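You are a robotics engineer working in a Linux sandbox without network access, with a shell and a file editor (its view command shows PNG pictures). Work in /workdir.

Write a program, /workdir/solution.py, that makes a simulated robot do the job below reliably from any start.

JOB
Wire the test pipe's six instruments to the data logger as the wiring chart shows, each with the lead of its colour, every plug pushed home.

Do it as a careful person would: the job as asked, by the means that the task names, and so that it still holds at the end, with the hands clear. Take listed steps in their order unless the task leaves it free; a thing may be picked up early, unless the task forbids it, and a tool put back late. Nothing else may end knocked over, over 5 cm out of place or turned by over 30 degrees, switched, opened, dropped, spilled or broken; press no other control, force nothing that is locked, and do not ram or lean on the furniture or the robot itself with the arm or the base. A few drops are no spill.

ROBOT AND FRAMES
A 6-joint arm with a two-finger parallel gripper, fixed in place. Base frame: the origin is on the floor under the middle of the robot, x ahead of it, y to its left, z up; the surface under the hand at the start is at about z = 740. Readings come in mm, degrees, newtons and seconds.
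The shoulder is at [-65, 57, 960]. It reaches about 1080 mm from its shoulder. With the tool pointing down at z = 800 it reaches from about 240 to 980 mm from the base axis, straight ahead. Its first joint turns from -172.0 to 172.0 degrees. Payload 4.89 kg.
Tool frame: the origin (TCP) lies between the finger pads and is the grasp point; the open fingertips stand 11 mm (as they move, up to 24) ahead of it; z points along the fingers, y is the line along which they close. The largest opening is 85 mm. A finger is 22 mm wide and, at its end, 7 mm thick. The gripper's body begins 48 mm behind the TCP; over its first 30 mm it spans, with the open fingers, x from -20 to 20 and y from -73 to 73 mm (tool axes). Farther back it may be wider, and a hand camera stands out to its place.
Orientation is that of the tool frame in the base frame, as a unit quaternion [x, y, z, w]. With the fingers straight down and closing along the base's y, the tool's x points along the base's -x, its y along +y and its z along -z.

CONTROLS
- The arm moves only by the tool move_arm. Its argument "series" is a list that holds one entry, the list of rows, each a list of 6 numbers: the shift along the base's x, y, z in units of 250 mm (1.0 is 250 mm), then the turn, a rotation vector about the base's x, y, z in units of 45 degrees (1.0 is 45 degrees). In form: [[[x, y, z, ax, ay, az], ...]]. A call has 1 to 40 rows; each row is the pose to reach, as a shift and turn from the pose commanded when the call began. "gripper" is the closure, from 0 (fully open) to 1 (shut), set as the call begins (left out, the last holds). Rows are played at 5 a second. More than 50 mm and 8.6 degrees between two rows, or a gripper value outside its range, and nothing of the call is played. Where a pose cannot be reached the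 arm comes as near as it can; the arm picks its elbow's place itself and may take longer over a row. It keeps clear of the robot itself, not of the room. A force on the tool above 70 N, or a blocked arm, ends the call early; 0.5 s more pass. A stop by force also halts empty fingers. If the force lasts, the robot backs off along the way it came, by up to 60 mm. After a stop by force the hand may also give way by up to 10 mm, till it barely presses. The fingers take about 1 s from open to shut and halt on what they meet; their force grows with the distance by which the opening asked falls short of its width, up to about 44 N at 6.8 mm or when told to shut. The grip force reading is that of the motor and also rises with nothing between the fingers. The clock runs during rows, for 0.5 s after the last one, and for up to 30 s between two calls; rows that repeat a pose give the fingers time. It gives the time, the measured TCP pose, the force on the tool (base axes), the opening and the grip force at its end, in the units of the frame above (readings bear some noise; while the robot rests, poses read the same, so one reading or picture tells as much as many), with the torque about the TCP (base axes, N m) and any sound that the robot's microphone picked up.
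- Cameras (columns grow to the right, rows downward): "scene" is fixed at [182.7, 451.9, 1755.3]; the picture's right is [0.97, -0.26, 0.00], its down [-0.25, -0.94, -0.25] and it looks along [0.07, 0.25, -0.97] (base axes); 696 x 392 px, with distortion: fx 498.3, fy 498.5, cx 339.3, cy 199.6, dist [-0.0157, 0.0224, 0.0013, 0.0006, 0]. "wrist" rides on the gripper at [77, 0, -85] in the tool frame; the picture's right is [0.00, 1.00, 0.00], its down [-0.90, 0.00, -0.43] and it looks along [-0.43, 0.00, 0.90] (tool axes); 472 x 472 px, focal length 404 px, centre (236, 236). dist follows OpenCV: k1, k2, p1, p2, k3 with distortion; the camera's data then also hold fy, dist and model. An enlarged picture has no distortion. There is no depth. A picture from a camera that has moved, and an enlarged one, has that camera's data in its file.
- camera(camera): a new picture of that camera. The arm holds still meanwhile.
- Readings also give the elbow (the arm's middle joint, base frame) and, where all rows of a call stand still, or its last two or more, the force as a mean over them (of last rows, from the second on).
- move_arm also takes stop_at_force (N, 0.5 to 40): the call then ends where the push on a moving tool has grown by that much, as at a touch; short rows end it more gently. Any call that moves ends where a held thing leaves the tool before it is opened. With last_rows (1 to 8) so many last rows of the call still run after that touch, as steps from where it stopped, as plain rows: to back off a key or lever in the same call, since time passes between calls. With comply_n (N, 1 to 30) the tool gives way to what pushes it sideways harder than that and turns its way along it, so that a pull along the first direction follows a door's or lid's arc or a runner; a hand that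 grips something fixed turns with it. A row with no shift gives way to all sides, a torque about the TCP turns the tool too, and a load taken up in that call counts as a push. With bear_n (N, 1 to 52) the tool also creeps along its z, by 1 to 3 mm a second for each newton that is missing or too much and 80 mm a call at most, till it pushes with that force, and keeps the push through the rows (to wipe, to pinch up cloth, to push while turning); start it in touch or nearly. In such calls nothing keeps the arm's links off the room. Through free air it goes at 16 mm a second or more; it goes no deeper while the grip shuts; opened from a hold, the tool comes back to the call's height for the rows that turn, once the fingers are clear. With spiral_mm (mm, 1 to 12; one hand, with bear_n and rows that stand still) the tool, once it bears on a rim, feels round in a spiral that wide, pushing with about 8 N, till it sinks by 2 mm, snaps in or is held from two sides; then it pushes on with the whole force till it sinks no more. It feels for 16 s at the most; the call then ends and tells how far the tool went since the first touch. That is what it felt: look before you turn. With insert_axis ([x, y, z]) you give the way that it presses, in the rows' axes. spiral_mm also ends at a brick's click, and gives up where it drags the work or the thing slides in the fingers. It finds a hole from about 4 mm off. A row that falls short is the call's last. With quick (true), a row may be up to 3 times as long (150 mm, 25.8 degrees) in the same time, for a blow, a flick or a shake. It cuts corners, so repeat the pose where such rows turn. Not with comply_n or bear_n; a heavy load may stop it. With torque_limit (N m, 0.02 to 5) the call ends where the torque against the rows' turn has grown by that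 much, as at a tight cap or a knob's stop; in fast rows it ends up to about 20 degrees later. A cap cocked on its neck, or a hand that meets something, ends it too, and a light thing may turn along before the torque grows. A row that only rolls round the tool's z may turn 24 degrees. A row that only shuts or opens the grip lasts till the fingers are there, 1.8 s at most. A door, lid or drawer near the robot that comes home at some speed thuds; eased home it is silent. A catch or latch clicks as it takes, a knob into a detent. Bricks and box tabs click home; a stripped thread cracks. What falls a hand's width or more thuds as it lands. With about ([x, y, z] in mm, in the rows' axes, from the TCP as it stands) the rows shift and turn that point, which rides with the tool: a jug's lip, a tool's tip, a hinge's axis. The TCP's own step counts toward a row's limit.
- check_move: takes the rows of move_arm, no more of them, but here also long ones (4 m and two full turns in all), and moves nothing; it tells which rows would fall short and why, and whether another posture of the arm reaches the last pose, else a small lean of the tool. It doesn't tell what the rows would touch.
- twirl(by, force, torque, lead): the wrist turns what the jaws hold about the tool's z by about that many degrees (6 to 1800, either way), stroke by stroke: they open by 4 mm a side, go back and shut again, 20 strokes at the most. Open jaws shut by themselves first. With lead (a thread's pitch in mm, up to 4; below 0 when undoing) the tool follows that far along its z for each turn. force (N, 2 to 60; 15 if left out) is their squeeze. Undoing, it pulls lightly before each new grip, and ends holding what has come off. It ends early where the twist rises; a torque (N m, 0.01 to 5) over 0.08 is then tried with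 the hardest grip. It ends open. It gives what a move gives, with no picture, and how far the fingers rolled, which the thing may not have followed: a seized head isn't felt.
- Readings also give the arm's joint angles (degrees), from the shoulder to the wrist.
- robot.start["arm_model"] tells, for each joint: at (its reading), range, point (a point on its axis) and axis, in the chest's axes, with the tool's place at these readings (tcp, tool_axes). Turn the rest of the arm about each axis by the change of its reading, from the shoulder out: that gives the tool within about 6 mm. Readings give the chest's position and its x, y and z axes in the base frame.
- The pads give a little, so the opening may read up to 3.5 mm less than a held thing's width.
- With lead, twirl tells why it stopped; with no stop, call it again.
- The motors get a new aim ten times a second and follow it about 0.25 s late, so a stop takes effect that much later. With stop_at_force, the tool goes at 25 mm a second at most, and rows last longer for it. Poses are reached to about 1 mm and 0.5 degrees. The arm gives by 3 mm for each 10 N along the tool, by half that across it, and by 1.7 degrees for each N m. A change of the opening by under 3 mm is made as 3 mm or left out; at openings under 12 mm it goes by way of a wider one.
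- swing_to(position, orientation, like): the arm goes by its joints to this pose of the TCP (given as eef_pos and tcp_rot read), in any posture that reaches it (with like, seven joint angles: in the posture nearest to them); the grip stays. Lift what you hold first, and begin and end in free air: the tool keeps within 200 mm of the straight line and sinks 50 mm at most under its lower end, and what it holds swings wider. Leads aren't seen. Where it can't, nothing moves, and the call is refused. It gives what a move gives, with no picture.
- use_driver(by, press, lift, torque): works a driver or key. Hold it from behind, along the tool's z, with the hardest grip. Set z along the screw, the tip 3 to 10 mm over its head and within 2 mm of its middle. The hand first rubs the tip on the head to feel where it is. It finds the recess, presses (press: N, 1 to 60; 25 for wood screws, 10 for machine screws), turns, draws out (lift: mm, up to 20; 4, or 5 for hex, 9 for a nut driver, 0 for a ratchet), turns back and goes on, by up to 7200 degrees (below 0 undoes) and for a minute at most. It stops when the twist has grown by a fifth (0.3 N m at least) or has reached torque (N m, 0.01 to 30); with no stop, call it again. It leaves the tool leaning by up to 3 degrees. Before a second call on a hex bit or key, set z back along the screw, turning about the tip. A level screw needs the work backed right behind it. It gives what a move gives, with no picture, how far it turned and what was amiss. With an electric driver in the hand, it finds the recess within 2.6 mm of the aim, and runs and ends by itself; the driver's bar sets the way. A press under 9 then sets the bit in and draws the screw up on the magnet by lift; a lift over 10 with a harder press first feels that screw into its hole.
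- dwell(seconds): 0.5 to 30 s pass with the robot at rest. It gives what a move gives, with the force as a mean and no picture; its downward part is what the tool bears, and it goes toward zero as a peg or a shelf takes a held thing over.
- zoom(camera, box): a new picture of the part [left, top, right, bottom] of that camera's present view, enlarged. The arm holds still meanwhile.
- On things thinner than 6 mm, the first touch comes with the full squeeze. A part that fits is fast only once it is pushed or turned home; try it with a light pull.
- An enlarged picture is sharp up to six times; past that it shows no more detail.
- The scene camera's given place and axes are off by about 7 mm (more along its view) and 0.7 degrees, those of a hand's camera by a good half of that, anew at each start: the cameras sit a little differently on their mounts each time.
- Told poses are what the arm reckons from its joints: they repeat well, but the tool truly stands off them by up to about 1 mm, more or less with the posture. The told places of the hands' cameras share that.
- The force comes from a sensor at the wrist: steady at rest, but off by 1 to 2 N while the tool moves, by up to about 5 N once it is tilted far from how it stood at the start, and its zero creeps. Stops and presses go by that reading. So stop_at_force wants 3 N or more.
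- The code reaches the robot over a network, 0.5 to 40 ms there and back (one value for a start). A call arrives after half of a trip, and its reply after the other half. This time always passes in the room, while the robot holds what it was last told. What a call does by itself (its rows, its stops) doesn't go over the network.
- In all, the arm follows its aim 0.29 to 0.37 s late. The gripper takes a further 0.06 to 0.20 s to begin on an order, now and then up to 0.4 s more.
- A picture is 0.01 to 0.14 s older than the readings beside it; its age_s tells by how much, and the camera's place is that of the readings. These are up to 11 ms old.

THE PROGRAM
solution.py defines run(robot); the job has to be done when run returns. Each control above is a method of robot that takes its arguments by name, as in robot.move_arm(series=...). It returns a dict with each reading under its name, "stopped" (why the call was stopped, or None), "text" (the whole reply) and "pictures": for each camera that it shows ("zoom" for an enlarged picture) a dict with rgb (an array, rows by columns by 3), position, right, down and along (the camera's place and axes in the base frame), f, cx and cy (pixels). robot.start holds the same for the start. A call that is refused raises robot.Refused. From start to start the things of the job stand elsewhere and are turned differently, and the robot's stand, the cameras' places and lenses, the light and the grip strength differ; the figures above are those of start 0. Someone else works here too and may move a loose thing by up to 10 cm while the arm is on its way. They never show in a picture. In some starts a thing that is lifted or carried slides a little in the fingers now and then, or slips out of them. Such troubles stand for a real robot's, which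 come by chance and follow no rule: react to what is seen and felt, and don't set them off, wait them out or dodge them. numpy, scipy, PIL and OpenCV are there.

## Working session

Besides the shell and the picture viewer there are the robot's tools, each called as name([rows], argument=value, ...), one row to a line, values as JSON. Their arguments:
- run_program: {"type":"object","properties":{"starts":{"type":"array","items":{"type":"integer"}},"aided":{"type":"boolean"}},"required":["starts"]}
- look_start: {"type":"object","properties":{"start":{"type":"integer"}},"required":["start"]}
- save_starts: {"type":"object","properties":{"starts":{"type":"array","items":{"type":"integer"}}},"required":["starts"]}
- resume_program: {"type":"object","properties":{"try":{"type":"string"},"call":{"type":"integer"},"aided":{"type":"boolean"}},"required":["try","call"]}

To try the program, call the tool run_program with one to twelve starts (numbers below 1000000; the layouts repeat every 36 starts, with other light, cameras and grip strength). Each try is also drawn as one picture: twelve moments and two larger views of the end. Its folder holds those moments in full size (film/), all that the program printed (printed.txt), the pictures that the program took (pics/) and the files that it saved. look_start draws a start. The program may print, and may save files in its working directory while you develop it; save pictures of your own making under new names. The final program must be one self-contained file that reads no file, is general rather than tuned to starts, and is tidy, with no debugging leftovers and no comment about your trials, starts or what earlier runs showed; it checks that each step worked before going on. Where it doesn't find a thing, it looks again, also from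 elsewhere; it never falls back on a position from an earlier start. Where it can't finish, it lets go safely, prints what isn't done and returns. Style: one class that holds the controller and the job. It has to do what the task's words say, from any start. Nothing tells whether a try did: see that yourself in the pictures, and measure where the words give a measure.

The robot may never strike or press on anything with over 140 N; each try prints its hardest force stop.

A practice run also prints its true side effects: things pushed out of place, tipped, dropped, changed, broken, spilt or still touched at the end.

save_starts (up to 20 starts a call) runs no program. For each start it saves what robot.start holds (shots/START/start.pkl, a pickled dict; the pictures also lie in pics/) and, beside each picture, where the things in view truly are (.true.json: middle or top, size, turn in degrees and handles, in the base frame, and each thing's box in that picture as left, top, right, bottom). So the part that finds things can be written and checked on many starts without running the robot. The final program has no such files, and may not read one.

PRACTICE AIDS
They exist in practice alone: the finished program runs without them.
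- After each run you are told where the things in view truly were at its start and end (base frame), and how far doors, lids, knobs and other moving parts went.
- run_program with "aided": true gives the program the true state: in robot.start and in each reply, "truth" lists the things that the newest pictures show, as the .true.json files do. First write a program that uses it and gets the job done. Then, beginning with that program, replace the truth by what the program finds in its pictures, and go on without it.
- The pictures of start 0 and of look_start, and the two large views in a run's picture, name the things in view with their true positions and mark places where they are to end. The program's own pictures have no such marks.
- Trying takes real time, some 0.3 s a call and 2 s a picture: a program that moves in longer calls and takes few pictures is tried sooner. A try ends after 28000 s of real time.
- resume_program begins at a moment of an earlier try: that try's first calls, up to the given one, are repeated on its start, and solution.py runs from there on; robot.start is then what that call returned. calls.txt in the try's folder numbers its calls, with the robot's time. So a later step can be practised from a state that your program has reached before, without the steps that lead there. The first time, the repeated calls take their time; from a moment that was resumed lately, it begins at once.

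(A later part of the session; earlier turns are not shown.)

View /workdir/tmp/a.png

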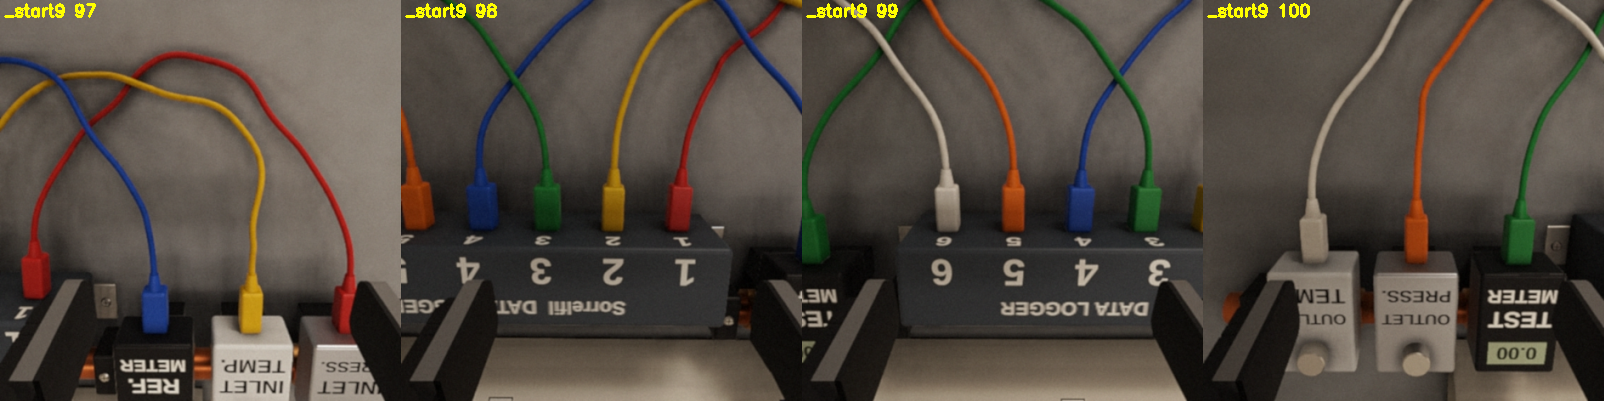

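```bash
cd /workdir && cat build.sh && cat p0_head.py p1_motion.py
```

```text
#!/bin/bash
cd /workdir
cat p0_head.py p1_motion.py p2_bench.py p3_see.py p4_chart.py p5_plan.py p6_act.py dbg.py ${1:-run_main.py} > solution.py
python -m pyflakes solution.py 2>/dev/null || python -c "import solution"
"""Wires the test pipe's six instruments to the data logger, as the wiring chart shows.

Lengths are in mm, angles in degrees, forces in N. The bench frame has its origin on the table under the middle of
the logger's socket face: x to the right along the pipe, y into the sockets, z up. A plug's frame has its origin in
the middle of its body: x toward the pin, y across, z up.
"""
from collections import Counter, namedtuple

import cv2
import numpy as np
from scipy import ndimage
from scipy.optimize import least_squares
from scipy.spatial.transform import Rotation

Kind = namedtuple("Kind", "width pin hole round")
Socket = namedtuple("Socket", "name place kind light")
Plug = namedtuple("Plug", "colour pos rot score")
Grip = namedtuple("Grip", "pos rot opening cost")

BARREL = Kind(width=13.0, pin=9.5, hole=(3.2, 3.2), round=True)
JACK = Kind(width=13.0, pin=14.0, hole=(2.2, 2.2), round=True)
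USB = Kind(width=15.0, pin=13.0, hole=(6.4, 4.4), round=False)

SOCKETS = (
    Socket("inlet pressure", (-300, 16, 48), BARREL, True),
    Socket("inlet temperature", (-240, 16, 48), JACK, True),
    Socket("reference meter", (-180, 16, 48), USB, False),
    Socket("port 1", (-100, 0, 35), BARREL, False),
    Socket("port 2", (-60, 0, 35), JACK, False),
    Socket("port 3", (-20, 0, 35), USB, False),
    Socket("port 4", (20, 0, 35), USB, False),
    Socket("port 5", (60, 0, 35), BARREL, False),
    Socket("port 6", (100, 0, 35), JACK, False),
    Socket("test meter", (180, 16, 48), USB, False),
    Socket("outlet pressure", (240, 16, 48), BARREL, True),
    Socket("outlet temperature", (300, 16, 48), JACK, True),
)
HUES = {"red": 359, "orange": 24, "yellow": 47, "green": 135, "blue": 224}
COLOURS = (*HUES, "white")

TABLE_Z, LOGGER_WIDTH = 740.0, 250.0
BODY_LENGTH, BODY_HEIGHT, BODY_ROUNDING = 28.0, 13.0, 2.0
SLEEVE_LENGTH, SLEEVE_RADII = 10.0, (4.4, 2.8)
CORD_LENGTH, CORD_WIDTH, CORD_STEP = 345.0, 4.0, 6.0
FULL_OPENING, FINGER_REACH, FINGER_WIDTH = 85.0, 23.6, 22.0
WRIST_BEHIND_TCP, WRIST_REACH, WRIST_CLEARANCE = 242.0, 795.0, 310.0
CARRY_HEIGHT, HOVER_HEIGHT, HARDEST_PUSH = 62.0, 78.0, 36.0
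BLEED = 0.4
LYING_FLAT, LYING_ANYHOW = (4, 4, 0.05, 0.1, 0.1, 10), (4, 4, 4, 8, 8, 10)
HELD_AS_TAKEN = (1.5, 0.5, 0.2, 0.3, 0.3, 1)
HELD_PLUG_BOX = (126, 200, 346, 420)
UP = np.array([0.0, 0.0, 1.0])


class Trouble(Exception):
    """A step did not work out."""


class Wiring:
    """The arm's controller and the wiring job."""

    def __init__(self, robot):
        self.robot = robot
        self.reading = robot.start
        self.pos, self.rot = self.measured()
        self.opening = FULL_OPENING
        self.sounds = []
        self.arm_base = np.add(robot.start["chest position"], robot.start["arm_model"]["point"][0])
        self.mount = np.zeros(6)
        self.origin, self.axes = np.array([0.0, 0.0, TABLE_Z]), np.eye(3)
        self.gains = np.ones(3, np.float32)
        self.plan = {}
        self.seated = {}
        self.loose = []
        self.overview = []
        self.setbacks = Counter()

    # ---------------------------------------------------------------- geometry

    @staticmethod
    def turn(axis, degrees):
        return Rotation.from_rotvec(np.radians(degrees) * np.asarray(axis, float)).as_matrix()

    @staticmethod
    def angle_between(a, b):
        return np.degrees(Rotation.from_matrix(a @ b.T).magnitude())

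    def to_base(self, points):
        return self.origin + np.asarray(points, float) @ self.axes.T

    def to_bench(self, points):
        return (np.asarray(points, float) - self.origin) @ self.axes

    def set_bench(self, x, y, z, heading):
        self.origin, self.axes = np.array([x, y, z], float), self.turn(UP, heading - 90)

    def attitude(self, yaw=0.0, pitch=0.0):
        """Tool orientation: yaw to the left of facing the sockets, fingers pitched forward from straight down."""
        fingers_down = np.array([[0.0, -1, 0], [-1, 0, 0], [0, 0, -1]])
        return self.axes @ self.turn(UP, yaw) @ self.turn([1, 0, 0], pitch) @ fingers_down

    def stretch(self, pos, rot):
        """How far the arm is from fully stretched at this tool pose (below 0: out of comfortable reach)."""
        wrist = pos - WRIST_BEHIND_TCP * rot[:, 2] - self.arm_base
        outward = np.sqrt(max(wrist[0] ** 2 + wrist[1] ** 2 - 133.0 ** 2, 0.0))
        lean = np.arctan2(rot[:2, 2] @ wrist[:2] / np.linalg.norm(wrist[:2]), -rot[2, 2])
        return WRIST_REACH - np.hypot(outward - 100 * np.cos(lean), wrist[2] - 100 * np.sin(lean))

    def within_reach(self, pos, rot):
        """The nearest place to pos at which the arm is neither stretched nor folded onto itself."""
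        pos = np.array(pos, float)
        outward = (pos - WRIST_BEHIND_TCP * rot[:, 2] - self.arm_base) * [1, 1, 0]
        distance = np.linalg.norm(outward)
        pos += outward / distance * max(WRIST_CLEARANCE - distance, 0)
        while self.stretch(pos, rot) < 0:
            pos -= 4 * outward / distance
        return pos

    # ---------------------------------------------------------------- motion

    def measured(self):
        return np.array(self.reading["eef_pos"], float), Rotation.from_quat(self.reading["tcp_rot"]).as_matrix()

    def force(self):
        return np.array(self.reading.get("mean force", self.reading["contact_force"]), float)

    def follow(self, poses, step=45.0, hold=0, opening=None, **options):
        """Takes the tool through these poses in straight lines; returns why it stopped early, or None."""
        rows, pos, rot = [], self.pos, self.rot
        for to_pos, to_rot in poses:
            spin = Rotation.from_matrix(to_rot @ rot.T).as_rotvec()
            count = int(np.ceil(max(np.linalg.norm(to_pos - pos) / step, np.degrees(np.linalg.norm(spin)) / 8, 1)))
            rows += [(pos + (to_pos - pos) * k / count, Rotation.from_rotvec(spin * k / count).as_matrix() @ rot)
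                     for k in range(1, count + 1)]
            pos, rot = to_pos, to_rot
        rows += rows[-1:] * hold
        if opening is not None:
            self.opening = float(np.clip(opening, 0, FULL_OPENING))
            options["gripper"] = 1 - self.opening / FULL_OPENING
        for first in range(0, len(rows), 40):
            part = rows[first:first + 40]
            series = [[*((p - self.pos) / 250).tolist(),
                       *(Rotation.from_matrix(r @ self.rot.T).as_rotvec(degrees=True) / 45).tolist()] for p, r in part]
            self.reading = self.robot.move_arm(series=[series], **options)
            self.sounds.append(str(self.reading.get("heard") or ""))
            pos, rot = self.measured()
            if self.reading["stopped"] or self.reading.get("heard") not in (None, "snap"): self.log("  call:", str(self.reading["stopped"])[:70], self.reading.get("heard"), self.force().round(1))  #DBG
            if self.reading["stopped"]:
                self.pos, self.rot = pos, rot
                return self.reading["stopped"]
            self.pos, self.rot = np.array(part[-1][0], float), part[-1][1]
            if np.linalg.norm(pos - self.pos) > 8 and np.linalg.norm(self.force()) < 5:
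                self.log("  resync", (pos - self.pos).round(1), [l for l in self.reading["text"].split("\n") if "short" in l])  #DBG
                aim = self.pos
                self.settle()
                if np.linalg.norm(self.pos - aim) > 8:
                    return "it fell short"
        return None

    def settle(self):
        """Waits till the arm rests in free air, and counts further moves from where it then stands."""
        for _ in range(5):
            before = self.measured()[0]
            self.reading = self.robot.dwell(seconds=0.5)
            if np.linalg.norm(self.measured()[0] - before) < 0.5:
                break
        self.pos, self.rot = self.measured()

    def move(self, pos=None, rot=None, **options):
        return self.follow([(self.pos if pos is None else np.asarray(pos, float),
                             self.rot if rot is None else rot)], **options)

    def travel(self, pos, rot, height, **options):
        """Goes to a pose with the TCP at least this high over the table while it crosses."""
        level = self.origin[2] + height
        start, end = self.pos.copy(), np.array(pos, float)
        start[2], end[2] = max(start[2], level), max(end[2], level)
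        poses = [(start, self.rot)] if start[2] > self.pos[2] + 1 else []
        poses.append((end, rot))
        if end[2] > pos[2] + 1:
            poses.append((np.array(pos, float), rot))
        stopped = self.follow(poses, **options)
        if stopped:
            raise Trouble(f"the arm was held up ({stopped})")

    def look_from(self, place, yaw=0.0, pitch=0.0, opening=FULL_OPENING):
        rot = self.attitude(yaw, pitch)
        self.travel(self.within_reach(self.to_base(place), rot), rot, 115, opening=opening)
        self.settle()
        return self.picture()

    # ---------------------------------------------------------------- pictures

    @staticmethod
    def view_of(picture):
        axes = np.array([picture[key] for key in ("right", "down", "along")], float).T
        return {"rgb": picture["rgb"].astype(np.float32), "pos": np.array(picture["position"], float), "axes": axes,
                "f": np.array([picture["f"], picture.get("fy", picture["f"])]),
                "centre": np.array([picture["cx"], picture["cy"]]), "dist": picture.get("dist")}

    @staticmethod
    def remounted(view, mount):
        return {**view, "pos": view["pos"] + view["axes"] @ mount[:3],
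                "axes": view["axes"] @ Rotation.from_rotvec(mount[3:], degrees=True).as_matrix()}

    def picture(self, box=None):
        """A view of the hand's camera, enlarged to the box if there is one, with the mount's error taken out."""
        if box is None:
            picture = self.robot.camera(camera="wrist")["pictures"]["wrist"]
        else:
            picture = self.robot.zoom(camera="wrist", box=[int(v) for v in box])["pictures"]["zoom"]
        view = {**self.remounted(self.view_of(picture), self.mount), "told": self.view_of(picture),
                "tool": self.measured(), "opening": self.reading["grip_width"]}
        self.keep(view)  #DBG
        return view

    @staticmethod
    def project(view, points):
        local = (np.asarray(points, float) - view["pos"]) @ view["axes"]
        xy = local[..., :2] / np.maximum(local[..., 2:], 1.0)
        if view["dist"] is not None:
            r2 = np.minimum((xy ** 2).sum(-1, keepdims=True), 2.0)
            xy = xy * (1 + view["dist"][0] * r2 + view["dist"][1] * r2 ** 2)
        return xy * view["f"] + view["centre"] - 0.5

    def sample(self, view, image, points, outside=np.nan):
        uv = self.project(view, points).astype(np.float32)
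        return cv2.remap(image, uv[..., 0], uv[..., 1], cv2.INTER_LINEAR, borderValue=(outside,) * 3)

    def unhidden(self, view):
        """1 where the picture shows the room, 0 where it may show the fingers."""
        mask = np.ones(view["rgb"].shape[:2], np.float32)
        if "tool" in view:
            pos, rot = view["tool"]
            half = view["opening"] / 2
            tip = FINGER_REACH + 2 - 12.5 * (view["opening"] / FULL_OPENING) ** 3
            for side in (-1, 1):
                corners = [(x, side * y, z) for x in (-13, 13) for y, z in
                           ((half - 1.5, tip), (half + 10, tip), (half + 32, tip - 38), (half - 1.5, tip - 45),
                            (max(half - 14, 0), tip - 70), (half + 50, tip - 70))]
                outline = self.project(view, pos + np.array(corners) @ rot.T)
                cv2.fillConvexPoly(mask, cv2.convexHull(outline.round().astype(np.int32)), 0)
        return mask
```

```bash
cd /workdir && cat p2_bench.py p3_see.py p4_chart.py
```

```text
    # ---------------------------------------------------------------- finding the bench

    @staticmethod
    def bench_pattern():
        """Points on and round the pipe and logger, with how light and how coppery each should look."""
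        points = []
        for x in range(-108, 109, 24):
            points += [(x, 28, 65, 0, 0), (x, 0, 22, 0, 0), (x, -28, 0, 0.8, 0)]
        for side in (-1, 1):
            for dx in (-10, 10):
                points += [(side * 180 + dx, 28, 63, 0, 0), (side * 180 + dx, 16, 42, 0, 0)]
                points += [(side * x + dx, y, 63, 0.9, 0) for x in (240, 300) for y in (30, 58)]
            for x in (180, 240, 300):
                points += [(side * x, -20, 0, 0.8, 0), (side * x, 24, 14, 0, 0)]
            points += [(side * 338, 58, 45, 0, 0), (side * 400, 40, 0, 0.8, 0), (side * 400, 0, 0, 0.8, 0)]
            points += [(side * x, 58, 38, 0.4, 1) for x in (352, 356)]
        return np.array(points, float)

    def bench_scores(self, view, image, poses):
        pattern = self.bench_pattern()
        wanted = pattern[:, 3] - pattern[:, 3].mean()
        scores = []
        for part in np.array_split(poses, len(poses) // 8000 + 1):
            cos, sin = np.cos(np.radians(part[:, 2:])), np.sin(np.radians(part[:, 2:]))
            x = part[:, :1] + pattern[:, 0] * sin + pattern[:, 1] * cos
            y = part[:, 1:2] - pattern[:, 0] * cos + pattern[:, 1] * sin
            seen = self.sample(view, image, np.stack([x, y, np.broadcast_to(pattern[:, 2] + TABLE_Z, x.shape)], -1))
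            valid = np.isfinite(seen[..., 0])
            light, copper = np.moveaxis(np.nan_to_num(seen), -1, 0)
            light = (light - light.sum(1, keepdims=True) / np.maximum(valid.sum(1, keepdims=True), 1)) * valid
            match = light @ wanted / np.linalg.norm(wanted) / np.sqrt((light ** 2).sum(1) + 0.01 * len(pattern))
            scores.append(match + 0.2 * copper @ pattern[:, 4] / pattern[:, 4].sum())
        return np.concatenate(scores)

    def bench_guesses(self, view):
        """The best matches of the bench in a view, as (score, (x, y, heading)), the best first."""
        rgb = view["rgb"] / np.median(view["rgb"], (0, 1))
        copper = cv2.dilate(np.clip((rgb[..., 0] - rgb[..., 2]) / 0.4, 0, 1), np.ones((3, 3)))
        image = np.dstack([np.minimum(rgb.mean(2), 1.2), copper]).astype(np.float32)
        hidden = self.unhidden(view) == 0
        coarse, fine = (np.where(hidden[..., None], np.float32(np.nan), cv2.GaussianBlur(image, (0, 0), blur))
                        for blur in (2.0, 1.2))
        x, y, skew = (a.ravel() for a in np.meshgrid(*[np.arange(-1100, 1100, 16.0)] * 2, np.arange(-48, 49, 4.0)))
        uv = self.project(view, np.c_[x, y, np.full(len(x), TABLE_Z)])
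        keep = (np.abs(np.hypot(x, y) - 750) < 300) & ((uv > 0) & (uv < image.shape[1::-1])).all(1)
        poses = np.c_[x, y, np.degrees(np.arctan2(y, x)) + skew][keep]
        if not len(poses):
            return []
        scores, guesses = self.bench_scores(view, coarse, poses), []
        near = np.stack(np.meshgrid(*[np.arange(-24, 25, 3.0)] * 2, np.arange(-5, 5.1)), -1).reshape(-1, 3)
        for _ in range(4):
            pose = poses[scores.argmax()]
            scores[np.hypot(*(poses[:, :2] - pose[:2]).T) < 60] = -1
            local = self.bench_scores(view, fine, pose + near)
            guesses.append((local.max(), tuple(pose + near[local.argmax()])))
        return sorted(guesses, reverse=True)

    def socket_matches(self, view, socket, reach, grain=0.2):
        """How well the socket's look fits at each shift along its face, up to reach each way; None if not in view."""
        half = np.array(socket.kind.hole) + 2.0
        x, z = np.meshgrid(*[np.arange(-round(h / grain), round(h / grain) + 1) * grain for h in half])
        if socket.kind.round:
            edge = np.hypot(x, z) - socket.kind.hole[0]
        else:
            edge = np.maximum(np.abs(x) - socket.kind.hole[0], np.abs(z) - socket.kind.hole[1])
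        look = np.where(edge < 0, 0.1, np.where(edge < 0.8, 0.7, 0.75 if socket.light else 0.22))
        x, z = np.meshgrid(*[np.arange(-(n // 2) - round(reach / grain), n // 2 + round(reach / grain) + 1) * grain
                             for n in look.shape[::-1]])
        points = self.to_base(socket.place + np.stack([x, 0 * x, z], -1))
        patch = self.sample(view, view["rgb"].mean(2), points)
        if not np.isfinite(patch).all():
            return None
        pixel = np.linalg.norm(self.to_base(socket.place) - view["pos"]) / view["f"][0]
        look = cv2.GaussianBlur(look.astype(np.float32), (0, 0), max(pixel, 0.2) / grain)
        return cv2.matchTemplate(patch, look, cv2.TM_CCOEFF_NORMED)

    @staticmethod
    def peak(scores, grain=0.2):
        """The height of a map's peak and its shift from the map's middle."""
        row, col = np.unravel_index(scores.argmax(), scores.shape)
        shift = np.array([col, row], float) - np.array(scores.shape[::-1]) // 2
        if 0 < row < len(scores) - 1 and 0 < col < scores.shape[1] - 1:
            for k, (a, b, c) in enumerate((scores[row, col - 1:col + 2], scores[row - 1:row + 2, col])):
                shift[k] += 0.5 * (a - c) / min(a - 2 * b + c, -1e-9)
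            return scores[row, col], shift * grain
        return 0.0, shift * grain

    def sight_sockets(self, view, reach):
        """The sockets that a view shows, each with the pixel of its middle."""
        clear = cv2.erode(self.unhidden(view), np.ones((25, 25)))
        maps = {s: self.socket_matches(view, s, reach) for s in SOCKETS
                if self.sample(view, clear, self.to_base([[s.place]]), 0)[0, 0] > 0.5}
        maps = {s: m for s, m in maps.items() if m is not None}
        if not maps:
            return []
        _, common = self.peak(sum(ndimage.maximum_filter(m, 7) + 0.3 * m for m in maps.values()))
        span = (np.arange(len(next(iter(maps.values())))) * 0.2) - reach
        far = np.hypot(span[None] - common[0], span[:, None] - common[1]) > 3.5
        found = []
        for socket, scores in maps.items():
            score, (dx, dz) = self.peak(np.where(far, scores - 1, scores))
            if score > 0.65:
                found.append((socket, self.project(view, self.to_base(np.add(socket.place, (dx, 0, dz))))))
        return found

    def adjust(self, sightings):
        """Fits the bench's pose and the camera's mount to the sightings; returns their typical miss in pixels."""
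        def misses(values):
            self.set_bench(*values[:4])
            errors = [self.project(self.remounted(view["told"], values[4:]), self.to_base(socket.place)) - pixel
                      for view, found in sightings for socket, pixel in found]
            return np.r_[np.ravel(errors), (values[2] - TABLE_Z) / 4, values[4:7] / 8, values[7:] / 0.8]

        heading = np.degrees(np.arctan2(self.axes[1, 1], self.axes[0, 1]))
        fit = least_squares(misses, np.r_[self.origin, heading, self.mount], loss="soft_l1", f_scale=1.0)
        self.mount = fit.x[4:]
        return np.median(np.abs(misses(fit.x)[:-7]))

    def gauge_bench(self):
        """Looks at the sockets from several sides, which places both the bench and the camera on its mount."""
        sightings = []
        for place, yaw, pitch in (((0, -110, 150), 0, 38), ((-235, -70, 115), 0, 40), ((-70, -35, 115), -35, 12),
                                  ((0, -5, 120), 0, 0), ((70, -35, 115), 35, 12), ((235, -70, 115), 0, 40)):
            view = self.look_from(place, yaw, pitch)
            found = self.sight_sockets(view, 14 if len(sightings) < 2 else 8)
            if len(found) >= 2:
                sightings.append((view, found))
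                miss = self.adjust(sightings)
                self.log("gauge", len(found), round(miss, 2), self.origin.round(1), self.mount.round(2))  #DBG
            elif not sightings:
                return False
        return len(sightings) >= 4 and miss < 1.5

    def find_bench(self):
        """Turns the hand's camera to where the scene camera suggests, then all round; goes near only when sure."""
        scene = self.view_of(self.robot.start["pictures"]["scene"])
        bearing = np.degrees(np.arctan2(self.pos[1], self.pos[0]))
        post = np.r_[self.pos[:2] * min(1.0, 500 / np.hypot(*self.pos[:2])), TABLE_Z + 470]
        aims = [np.array(pose[:2]) for score, pose in self.bench_guesses(scene) if score > 0.6][:2]
        aims += [self.turn(UP, bearing + swing)[:2, 0] * 800 for swing in (0, 25, -25, 50, -50)]
        for aim in aims:
            toward = aim - post[:2]
            self.set_bench(*aim, TABLE_Z, np.degrees(np.arctan2(toward[1], toward[0])))
            pitch = np.clip(np.degrees(np.arctan2(np.linalg.norm(toward) + 100, 480)) - 18, 0, 40)
            guesses = self.bench_guesses(self.look_from(self.to_bench(post), 0, pitch))
            self.log("bench", np.round(aim), [(round(float(s), 2), np.round(p)) for s, p in guesses[:2]])  #DBG
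            if not guesses or guesses[0][0] < 0.72:
                continue
            x, y, heading = guesses[0][1]
            self.set_bench(x, y, TABLE_Z, heading)
            view = self.look_from((0, -270, 470), 0, 20)
            guesses = self.bench_guesses(view)
            self.log("bench2", [(round(float(s), 2), np.round(p)) for s, p in guesses[:2]])  #DBG
            if guesses and guesses[0][0] > 0.78 and np.hypot(guesses[0][1][0] - x, guesses[0][1][1] - y) < 80:
                x, y, heading = guesses[0][1]
                self.set_bench(x, y, TABLE_Z, heading)
                if self.gauge_bench():
                    self.balance(view)
                    return
                self.mount = np.zeros(6)
        raise Trouble("the data logger was not found")

    # ---------------------------------------------------------------- seeing leads and plugs

    def bench_points(self, view, height):
        """For each pixel, the point in the bench frame where its ray meets the level at this height."""
        rows, cols = view["rgb"].shape[:2]
        uv = np.stack(np.meshgrid(np.arange(cols), np.arange(rows)), -1) + 0.5
        rays = np.dstack([(uv - view["centre"]) / view["f"], np.ones((rows, cols))]) @ view["axes"].T @ self.axes
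        eye = self.to_bench(view["pos"])
        return eye + rays * ((height - eye[2]) / np.minimum(rays[..., 2:], -1e-3))

    def table_mask(self, view):
        """The pixels that show the table in front of the sockets, or things on it."""
        x, y, _ = np.moveaxis(self.bench_points(view, 0.0), -1, 0)
        return (self.unhidden(view) > 0) & (y < np.where(np.abs(x) < 145, -2, 14)) & (y > -480) & (np.abs(x) < 560)

    def balance(self, view):
        grey = np.median(view["rgb"][self.table_mask(view)], 0)
        self.gains = (grey.mean() / grey).astype(np.float32)

    def colours(self, view):
        """For each lead's colour, how surely each pixel has it (0 to 1)."""
        if "colours" not in view:
            rgb = cv2.GaussianBlur(view["rgb"], (0, 0), 0.6) * self.gains
            hue, saturation, value = cv2.split(cv2.cvtColor(rgb, cv2.COLOR_RGB2HSV))
            vivid = np.clip((saturation - 0.28) / 0.24, 0, 1) * np.clip((value - 22) / 18, 0, 1)
            maps = {name: vivid * (np.abs((hue - middle + 180) % 360 - 180) < (12.5 if middle % 300 < 60 else 30))
                    for name, middle in HUES.items()}
            table = self.table_mask(view)
            light, plain = rgb.mean(2), table & (saturation < 0.2)
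            blur = 14 * view["f"][0] / (view["pos"][2] - self.origin[2]) / 8
            small, weight = cv2.resize(light, None, fx=1 / 8, fy=1 / 8, interpolation=cv2.INTER_NEAREST), None
            usable = cv2.resize(plain.astype(np.float32), small.shape[::-1], interpolation=cv2.INTER_NEAREST)
            level = np.median(light[plain]) if plain.any() else light.mean()
            for _ in range(3):
                weight = usable * (np.abs(small / level - 0.95) < 0.25) + 1e-4
                level = cv2.GaussianBlur(small * weight, (0, 0), blur) / cv2.GaussianBlur(weight, (0, 0), blur)
            ratio = light / np.maximum(cv2.resize(level, light.shape[::-1]), 1)
            maps["white"] = np.clip((ratio - 1.12) / 0.16, 0, 1) * plain
            view["colours"] = {name: m.astype(np.float32) for name, m in maps.items()}
        return view["colours"]

    def edge_image(self, view, colour):
        """An image that drops at the outline of a thing of this colour."""
        key = "edges of " + colour
        if key not in view:
            rgb = cv2.GaussianBlur(view["rgb"], (0, 0), 0.9) * self.gains
            light = rgb.mean(2)
            chroma = rgb - light[..., None]
            if colour == "white":
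                view[key] = np.log(np.maximum(light - 1.5 * np.linalg.norm(chroma, axis=2), 0) + 40).astype(np.float32)
            else:
                tint = np.cos(np.radians(HUES[colour] - np.array([0, 120, 240]))) / np.sqrt(1.5)
                along = chroma @ tint
                aside = np.sqrt(np.maximum((chroma ** 2).sum(2) - along ** 2, 0))
                view[key] = (np.maximum(along - 1.2 * aside, 0) / (0.5 * light + 45)).astype(np.float32)
        return view[key]

    @staticmethod
    def grid(xs, ys, z=0.0):
        return np.stack([*np.meshgrid(xs, ys), np.full((len(ys), len(xs)), z)], -1).reshape(-1, 3)

    def find_plugs(self, view, colour):
        """The plugs of this colour that lie in a view, by their outline from above, the clearest first."""
        maps = self.colours(view)
        own = maps[colour] * self.table_mask(view)
        for socket, seated in self.seated.items():
            if seated == colour:
                own = own * ~self.plug_mask(view, self.seated_plug(socket), 2.0)
        others = np.clip(sum(m for name, m in maps.items() if name != colour), 0, 1)
        floor = self.bench_points(view, BODY_HEIGHT / 2)
        pixel = (view["pos"][2] - self.origin[2]) / view["f"][0]
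        thick = cv2.distanceTransform((own > 0.5).astype(np.uint8), cv2.DIST_L2, 3) * pixel > 3.6
        thick = cv2.dilate(thick.astype(np.uint8), np.ones((int(5 / pixel) | 1,) * 2)) > 0
        spots = np.unique((floor[thick][:, :2] / 1.5).round(), axis=0) * 1.5
        if not len(spots):
            return []
        spots = spots[np.linspace(0, len(spots) - 1, min(len(spots), 3000)).astype(int)]
        half = self.kind(colour).width / 2
        parts = ((self.grid(np.linspace(-12, 12, 7), np.linspace(2 - half, half - 2, 3)), 1.0, own + 0.5 * others),
                 (self.grid([-17, -20, -23, -27], [0]), 0.4, own + 0.5 * others),
                 (self.grid([18.5, 21], [-4.5, -2.5, 2.5, 4.5]), -0.5, own),
                 (self.grid([-21, -25], [-6.5, 6.5]), -0.3, own),
                 (self.grid([-10, 0, 10], [-half - 4.5, half + 4.5]), -0.7, own))
        centres = self.to_base(np.c_[spots, np.full(len(spots), BODY_HEIGHT / 2)])
        rots = [self.axes @ self.turn(UP, yaw) for yaw in range(0, 360, 8)]
        scores = np.array([sum(weight * self.sample(view, image, centres[:, None] + points @ rot.T, 0.0).mean(1)
                               for points, weight, image in parts) / 1.4 for rot in rots])
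        scores = 0.7 * scores + 0.3 * ndimage.uniform_filter1d(scores, 3, axis=0, mode="wrap")
        plugs = []
        while scores.max() > 0.62 and len(plugs) < 4:
            turn, spot = np.unravel_index(scores.argmax(), scores.shape)
            plugs.append(Plug(colour, centres[spot], rots[turn], float(scores.max())))
            local = np.abs((centres - centres[spot]) @ rots[turn])
            scores[:, (local[:, 0] < 26) & (local[:, 1] < 10)] = 0
        return plugs

    def kind(self, colour):
        return self.plan[colour][0].kind

    def seated_plug(self, socket):
        colour = next(colour for colour, ends in self.plan.items() if socket in ends)
        return Plug(colour, self.to_base(np.subtract(socket.place, (0, BODY_LENGTH / 2, 0))),
                    self.axes @ self.turn(UP, 90), 1.0)

    def body_corners(self, colour, margin):
        half = np.array([BODY_LENGTH, self.kind(colour).width, BODY_HEIGHT]) / 2 + margin
        return half * [(x, y, z) for x in (-1, 1) for y in (-1, 1) for z in (-1, 1)]

    def plug_mask(self, view, plug, margin):
        mask = np.zeros(view["rgb"].shape[:2], np.uint8)
        outline = self.project(view, plug.pos + self.body_corners(plug.colour, margin) @ plug.rot.T)
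        return cv2.fillConvexPoly(mask, cv2.convexHull(outline.round().astype(np.int32)), 1) > 0

    def outline(self, view, plug):
        """Points on the plug's outline in a view with their outward normals, both in the plug's frame."""
        eye = (view["pos"] - plug.pos) @ plug.rot
        corners = self.body_corners(plug.colour, -BODY_ROUNDING)
        flat = self.project(view, plug.pos + corners @ plug.rot.T).astype(np.float32)
        ring = corners[cv2.convexHull(flat, returnPoints=False).ravel()]
        sides = np.cross(np.roll(ring, -1, 0) - ring, ring - eye)
        sides *= np.sign((sides * ring).sum(1, keepdims=True)) / np.linalg.norm(sides, axis=1, keepdims=True)
        points, normals = [], []
        for a, b, side, before in zip(ring, np.roll(ring, -1, 0), sides, np.roll(sides, 1, 0)):
            count = int(np.linalg.norm(np.cross(b - a, eye)) / np.linalg.norm(eye) / 1.5) + 1
            spokes = [(a + (b - a) * (k + 0.5) / count, side) for k in range(count)]
            spokes += [(a, before * share + side * (1 - share)) for share in (0.3, 0.7)]
            for core, normal in spokes:
                normal = normal / np.linalg.norm(normal)
                points.append(core + BODY_ROUNDING * normal)
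                normals.append(normal)
        across = np.cross([1, 0, 0], eye)
        across /= np.linalg.norm(across)
        clear = [p[0] > -8 or abs(p @ across) > SLEEVE_RADII[0] + 0.5 for p in points]
        points, normals = [p for p, c in zip(points, clear) if c], [n for n, c in zip(normals, clear) if c]
        for side in (-across, across):
            for share in (0.35, 0.5, 0.65, 0.8):
                radius = SLEEVE_RADII[0] + share * (SLEEVE_RADII[1] - SLEEVE_RADII[0])
                points.append(side * radius - [BODY_LENGTH / 2 + share * SLEEVE_LENGTH, 0, 0])
                normals.append(side)
        return np.array(points), np.array(normals)

    def edge_marks(self, view, plug, reach):
        """Where the picture has an edge near each outline point: points, image normals, offsets along them, weights."""
        points, normals = self.outline(view, plug)
        world = plug.pos + points @ plug.rot.T
        pixels = self.project(view, world)
        stride = self.project(view, world + normals @ plug.rot.T) - pixels
        offsets = np.arange(-reach - 0.3, reach + 0.35, 0.1)
        uv = (pixels[:, None] + offsets[:, None] * stride[:, None]).astype(np.float32)
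        profile = cv2.remap(self.edge_image(view, plug.colour), uv[..., 0], uv[..., 1], cv2.INTER_LINEAR,
                            borderValue=np.nan)
        drop = np.nan_to_num(profile[:, :-6] - profile[:, 6:])
        offsets = offsets[3:-3]
        best = (drop * (1 - 0.4 * (offsets / reach) ** 2)).argmax(1)
        top = drop[np.arange(len(drop)), best]
        near = np.clip(drop - 0.6 * top[:, None], 0, None) * (np.abs(offsets - offsets[best, None]) < 0.7) + 1e-9
        found = (near * offsets).sum(1) / near.sum(1)
        scale = np.linalg.norm(stride, axis=1)
        normal = stride / scale[:, None] ** 2
        weight = np.clip(top / (0.12 * np.minimum(scale / 2.5, 1)) - 0.3, 0, 1)
        return points, normal, (pixels * normal).sum(1) + found, weight

    def fit_plug(self, views, plug, spread, reaches=(3.0, 1.6, 0.9)):
        """Fits a plug's pose to its outline; spread is how far it may be off (shift, then turn, in its own frame).

        The score of the result is the share of the outline that has an edge on it, in the view where that is least.
        """
        def posed(change):
            return plug._replace(pos=plug.pos + plug.rot @ change[:3],
                                 rot=plug.rot @ Rotation.from_rotvec(change[3:6], degrees=True).as_matrix())

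        def gaps(change, marks):
            now = posed(change)
            return [(self.project(view, now.pos + points @ now.rot.T) * normal).sum(1) + change[6] - offset
                    for view, (points, normal, offset, _) in zip(views, marks)]

        def misses(change, marks, noise):
            robust = [mark[3] * np.sign(gap) * np.sqrt(np.log1p((gap / noise) ** 2))
                      for gap, mark in zip(gaps(change, marks), marks)]
            return np.r_[np.concatenate(robust) * 0.7, change / spread]

        change, spread = np.zeros(7), np.r_[spread, BLEED]
        for reach in reaches:
            marks = [self.edge_marks(view, posed(change), reach) for view in views]
            change = least_squares(misses, change, args=(marks, reach / 4), x_scale=spread, max_nfev=25).x
        score = min(np.mean((np.abs(gap) < 0.5) * mark[3]) for gap, mark in zip(gaps(change, marks), marks))
        return posed(change)._replace(score=float(score))


    # ---------------------------------------------------------------- the wiring chart

    def chart_plan(self, view):
        """Each colour's two sockets, from the lines that leave the chart's picture of the rig; None if unreadable."""
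        x, slant = np.meshgrid(np.arange(-340.0, 340), np.arange(380.0, 70, -1))
        sheet = self.to_base(np.stack([x, 95 + 0.5 * slant, 0.866 * slant], -1))
        light = self.sample(view, view["rgb"].mean(2), sheet, 255.0)
        dark = (light < 0.55 * np.median(light)) & (self.sample(view, self.unhidden(view), sheet, 0.0) > 0.5)
        dark &= self.sample(view, sum(self.colours(view)[colour] for colour in HUES), sheet, 0.0) < 0.5
        solid = ndimage.binary_opening(ndimage.binary_fill_holes(dark), np.ones((15, 15)))
        shapes, _ = cv2.findContours(solid.astype(np.uint8), cv2.RETR_EXTERNAL, cv2.CHAIN_APPROX_SIMPLE)
        maps = np.array([self.sample(view, self.colours(view)[colour], sheet, 0.0) for colour in HUES])
        for shape in sorted(shapes, key=cv2.contourArea, reverse=True):
            corners = cv2.boxPoints(cv2.minAreaRect(shape))
            left, right = sorted(sorted(corners, key=lambda corner: corner[1])[2:], key=lambda corner: corner[0])
            along = (right - left) / LOGGER_WIDTH
            down, ends = np.array([-along[1], along[0]]), {}
            for socket in SOCKETS:
                u, v = np.meshgrid(socket.place[0] + np.arange(-14, 15), np.arange(14, 40))
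                spots = (left + right) / 2 + u[..., None] * along + v[..., None] * down
                shares = [ndimage.map_coordinates(m, spots.T[::-1], order=1).mean() for m in maps]
                ends.setdefault(COLOURS[np.argmax([*shares, 0.05])], []).append(socket)
            if all(len(pair) == 2 and pair[0].kind == pair[1].kind
                   and pair[0].name.startswith("port") != pair[1].name.startswith("port") for pair in ends.values()):
                return {colour: tuple(pair) for colour, pair in ends.items()}
        return None

    def read_chart(self):
        for place, yaw, pitch in (((0, -200, 290), 0, 48), ((0, -120, 300), 0, 40), ((-80, -200, 300), -12, 45),
                                  ((80, -200, 300), 12, 45), ((0, -280, 330), 0, 42)):
            self.plan = self.chart_plan(self.look_from(place, yaw, pitch))
            if self.plan:
                return
        raise Trouble("the wiring chart could not be read")
```

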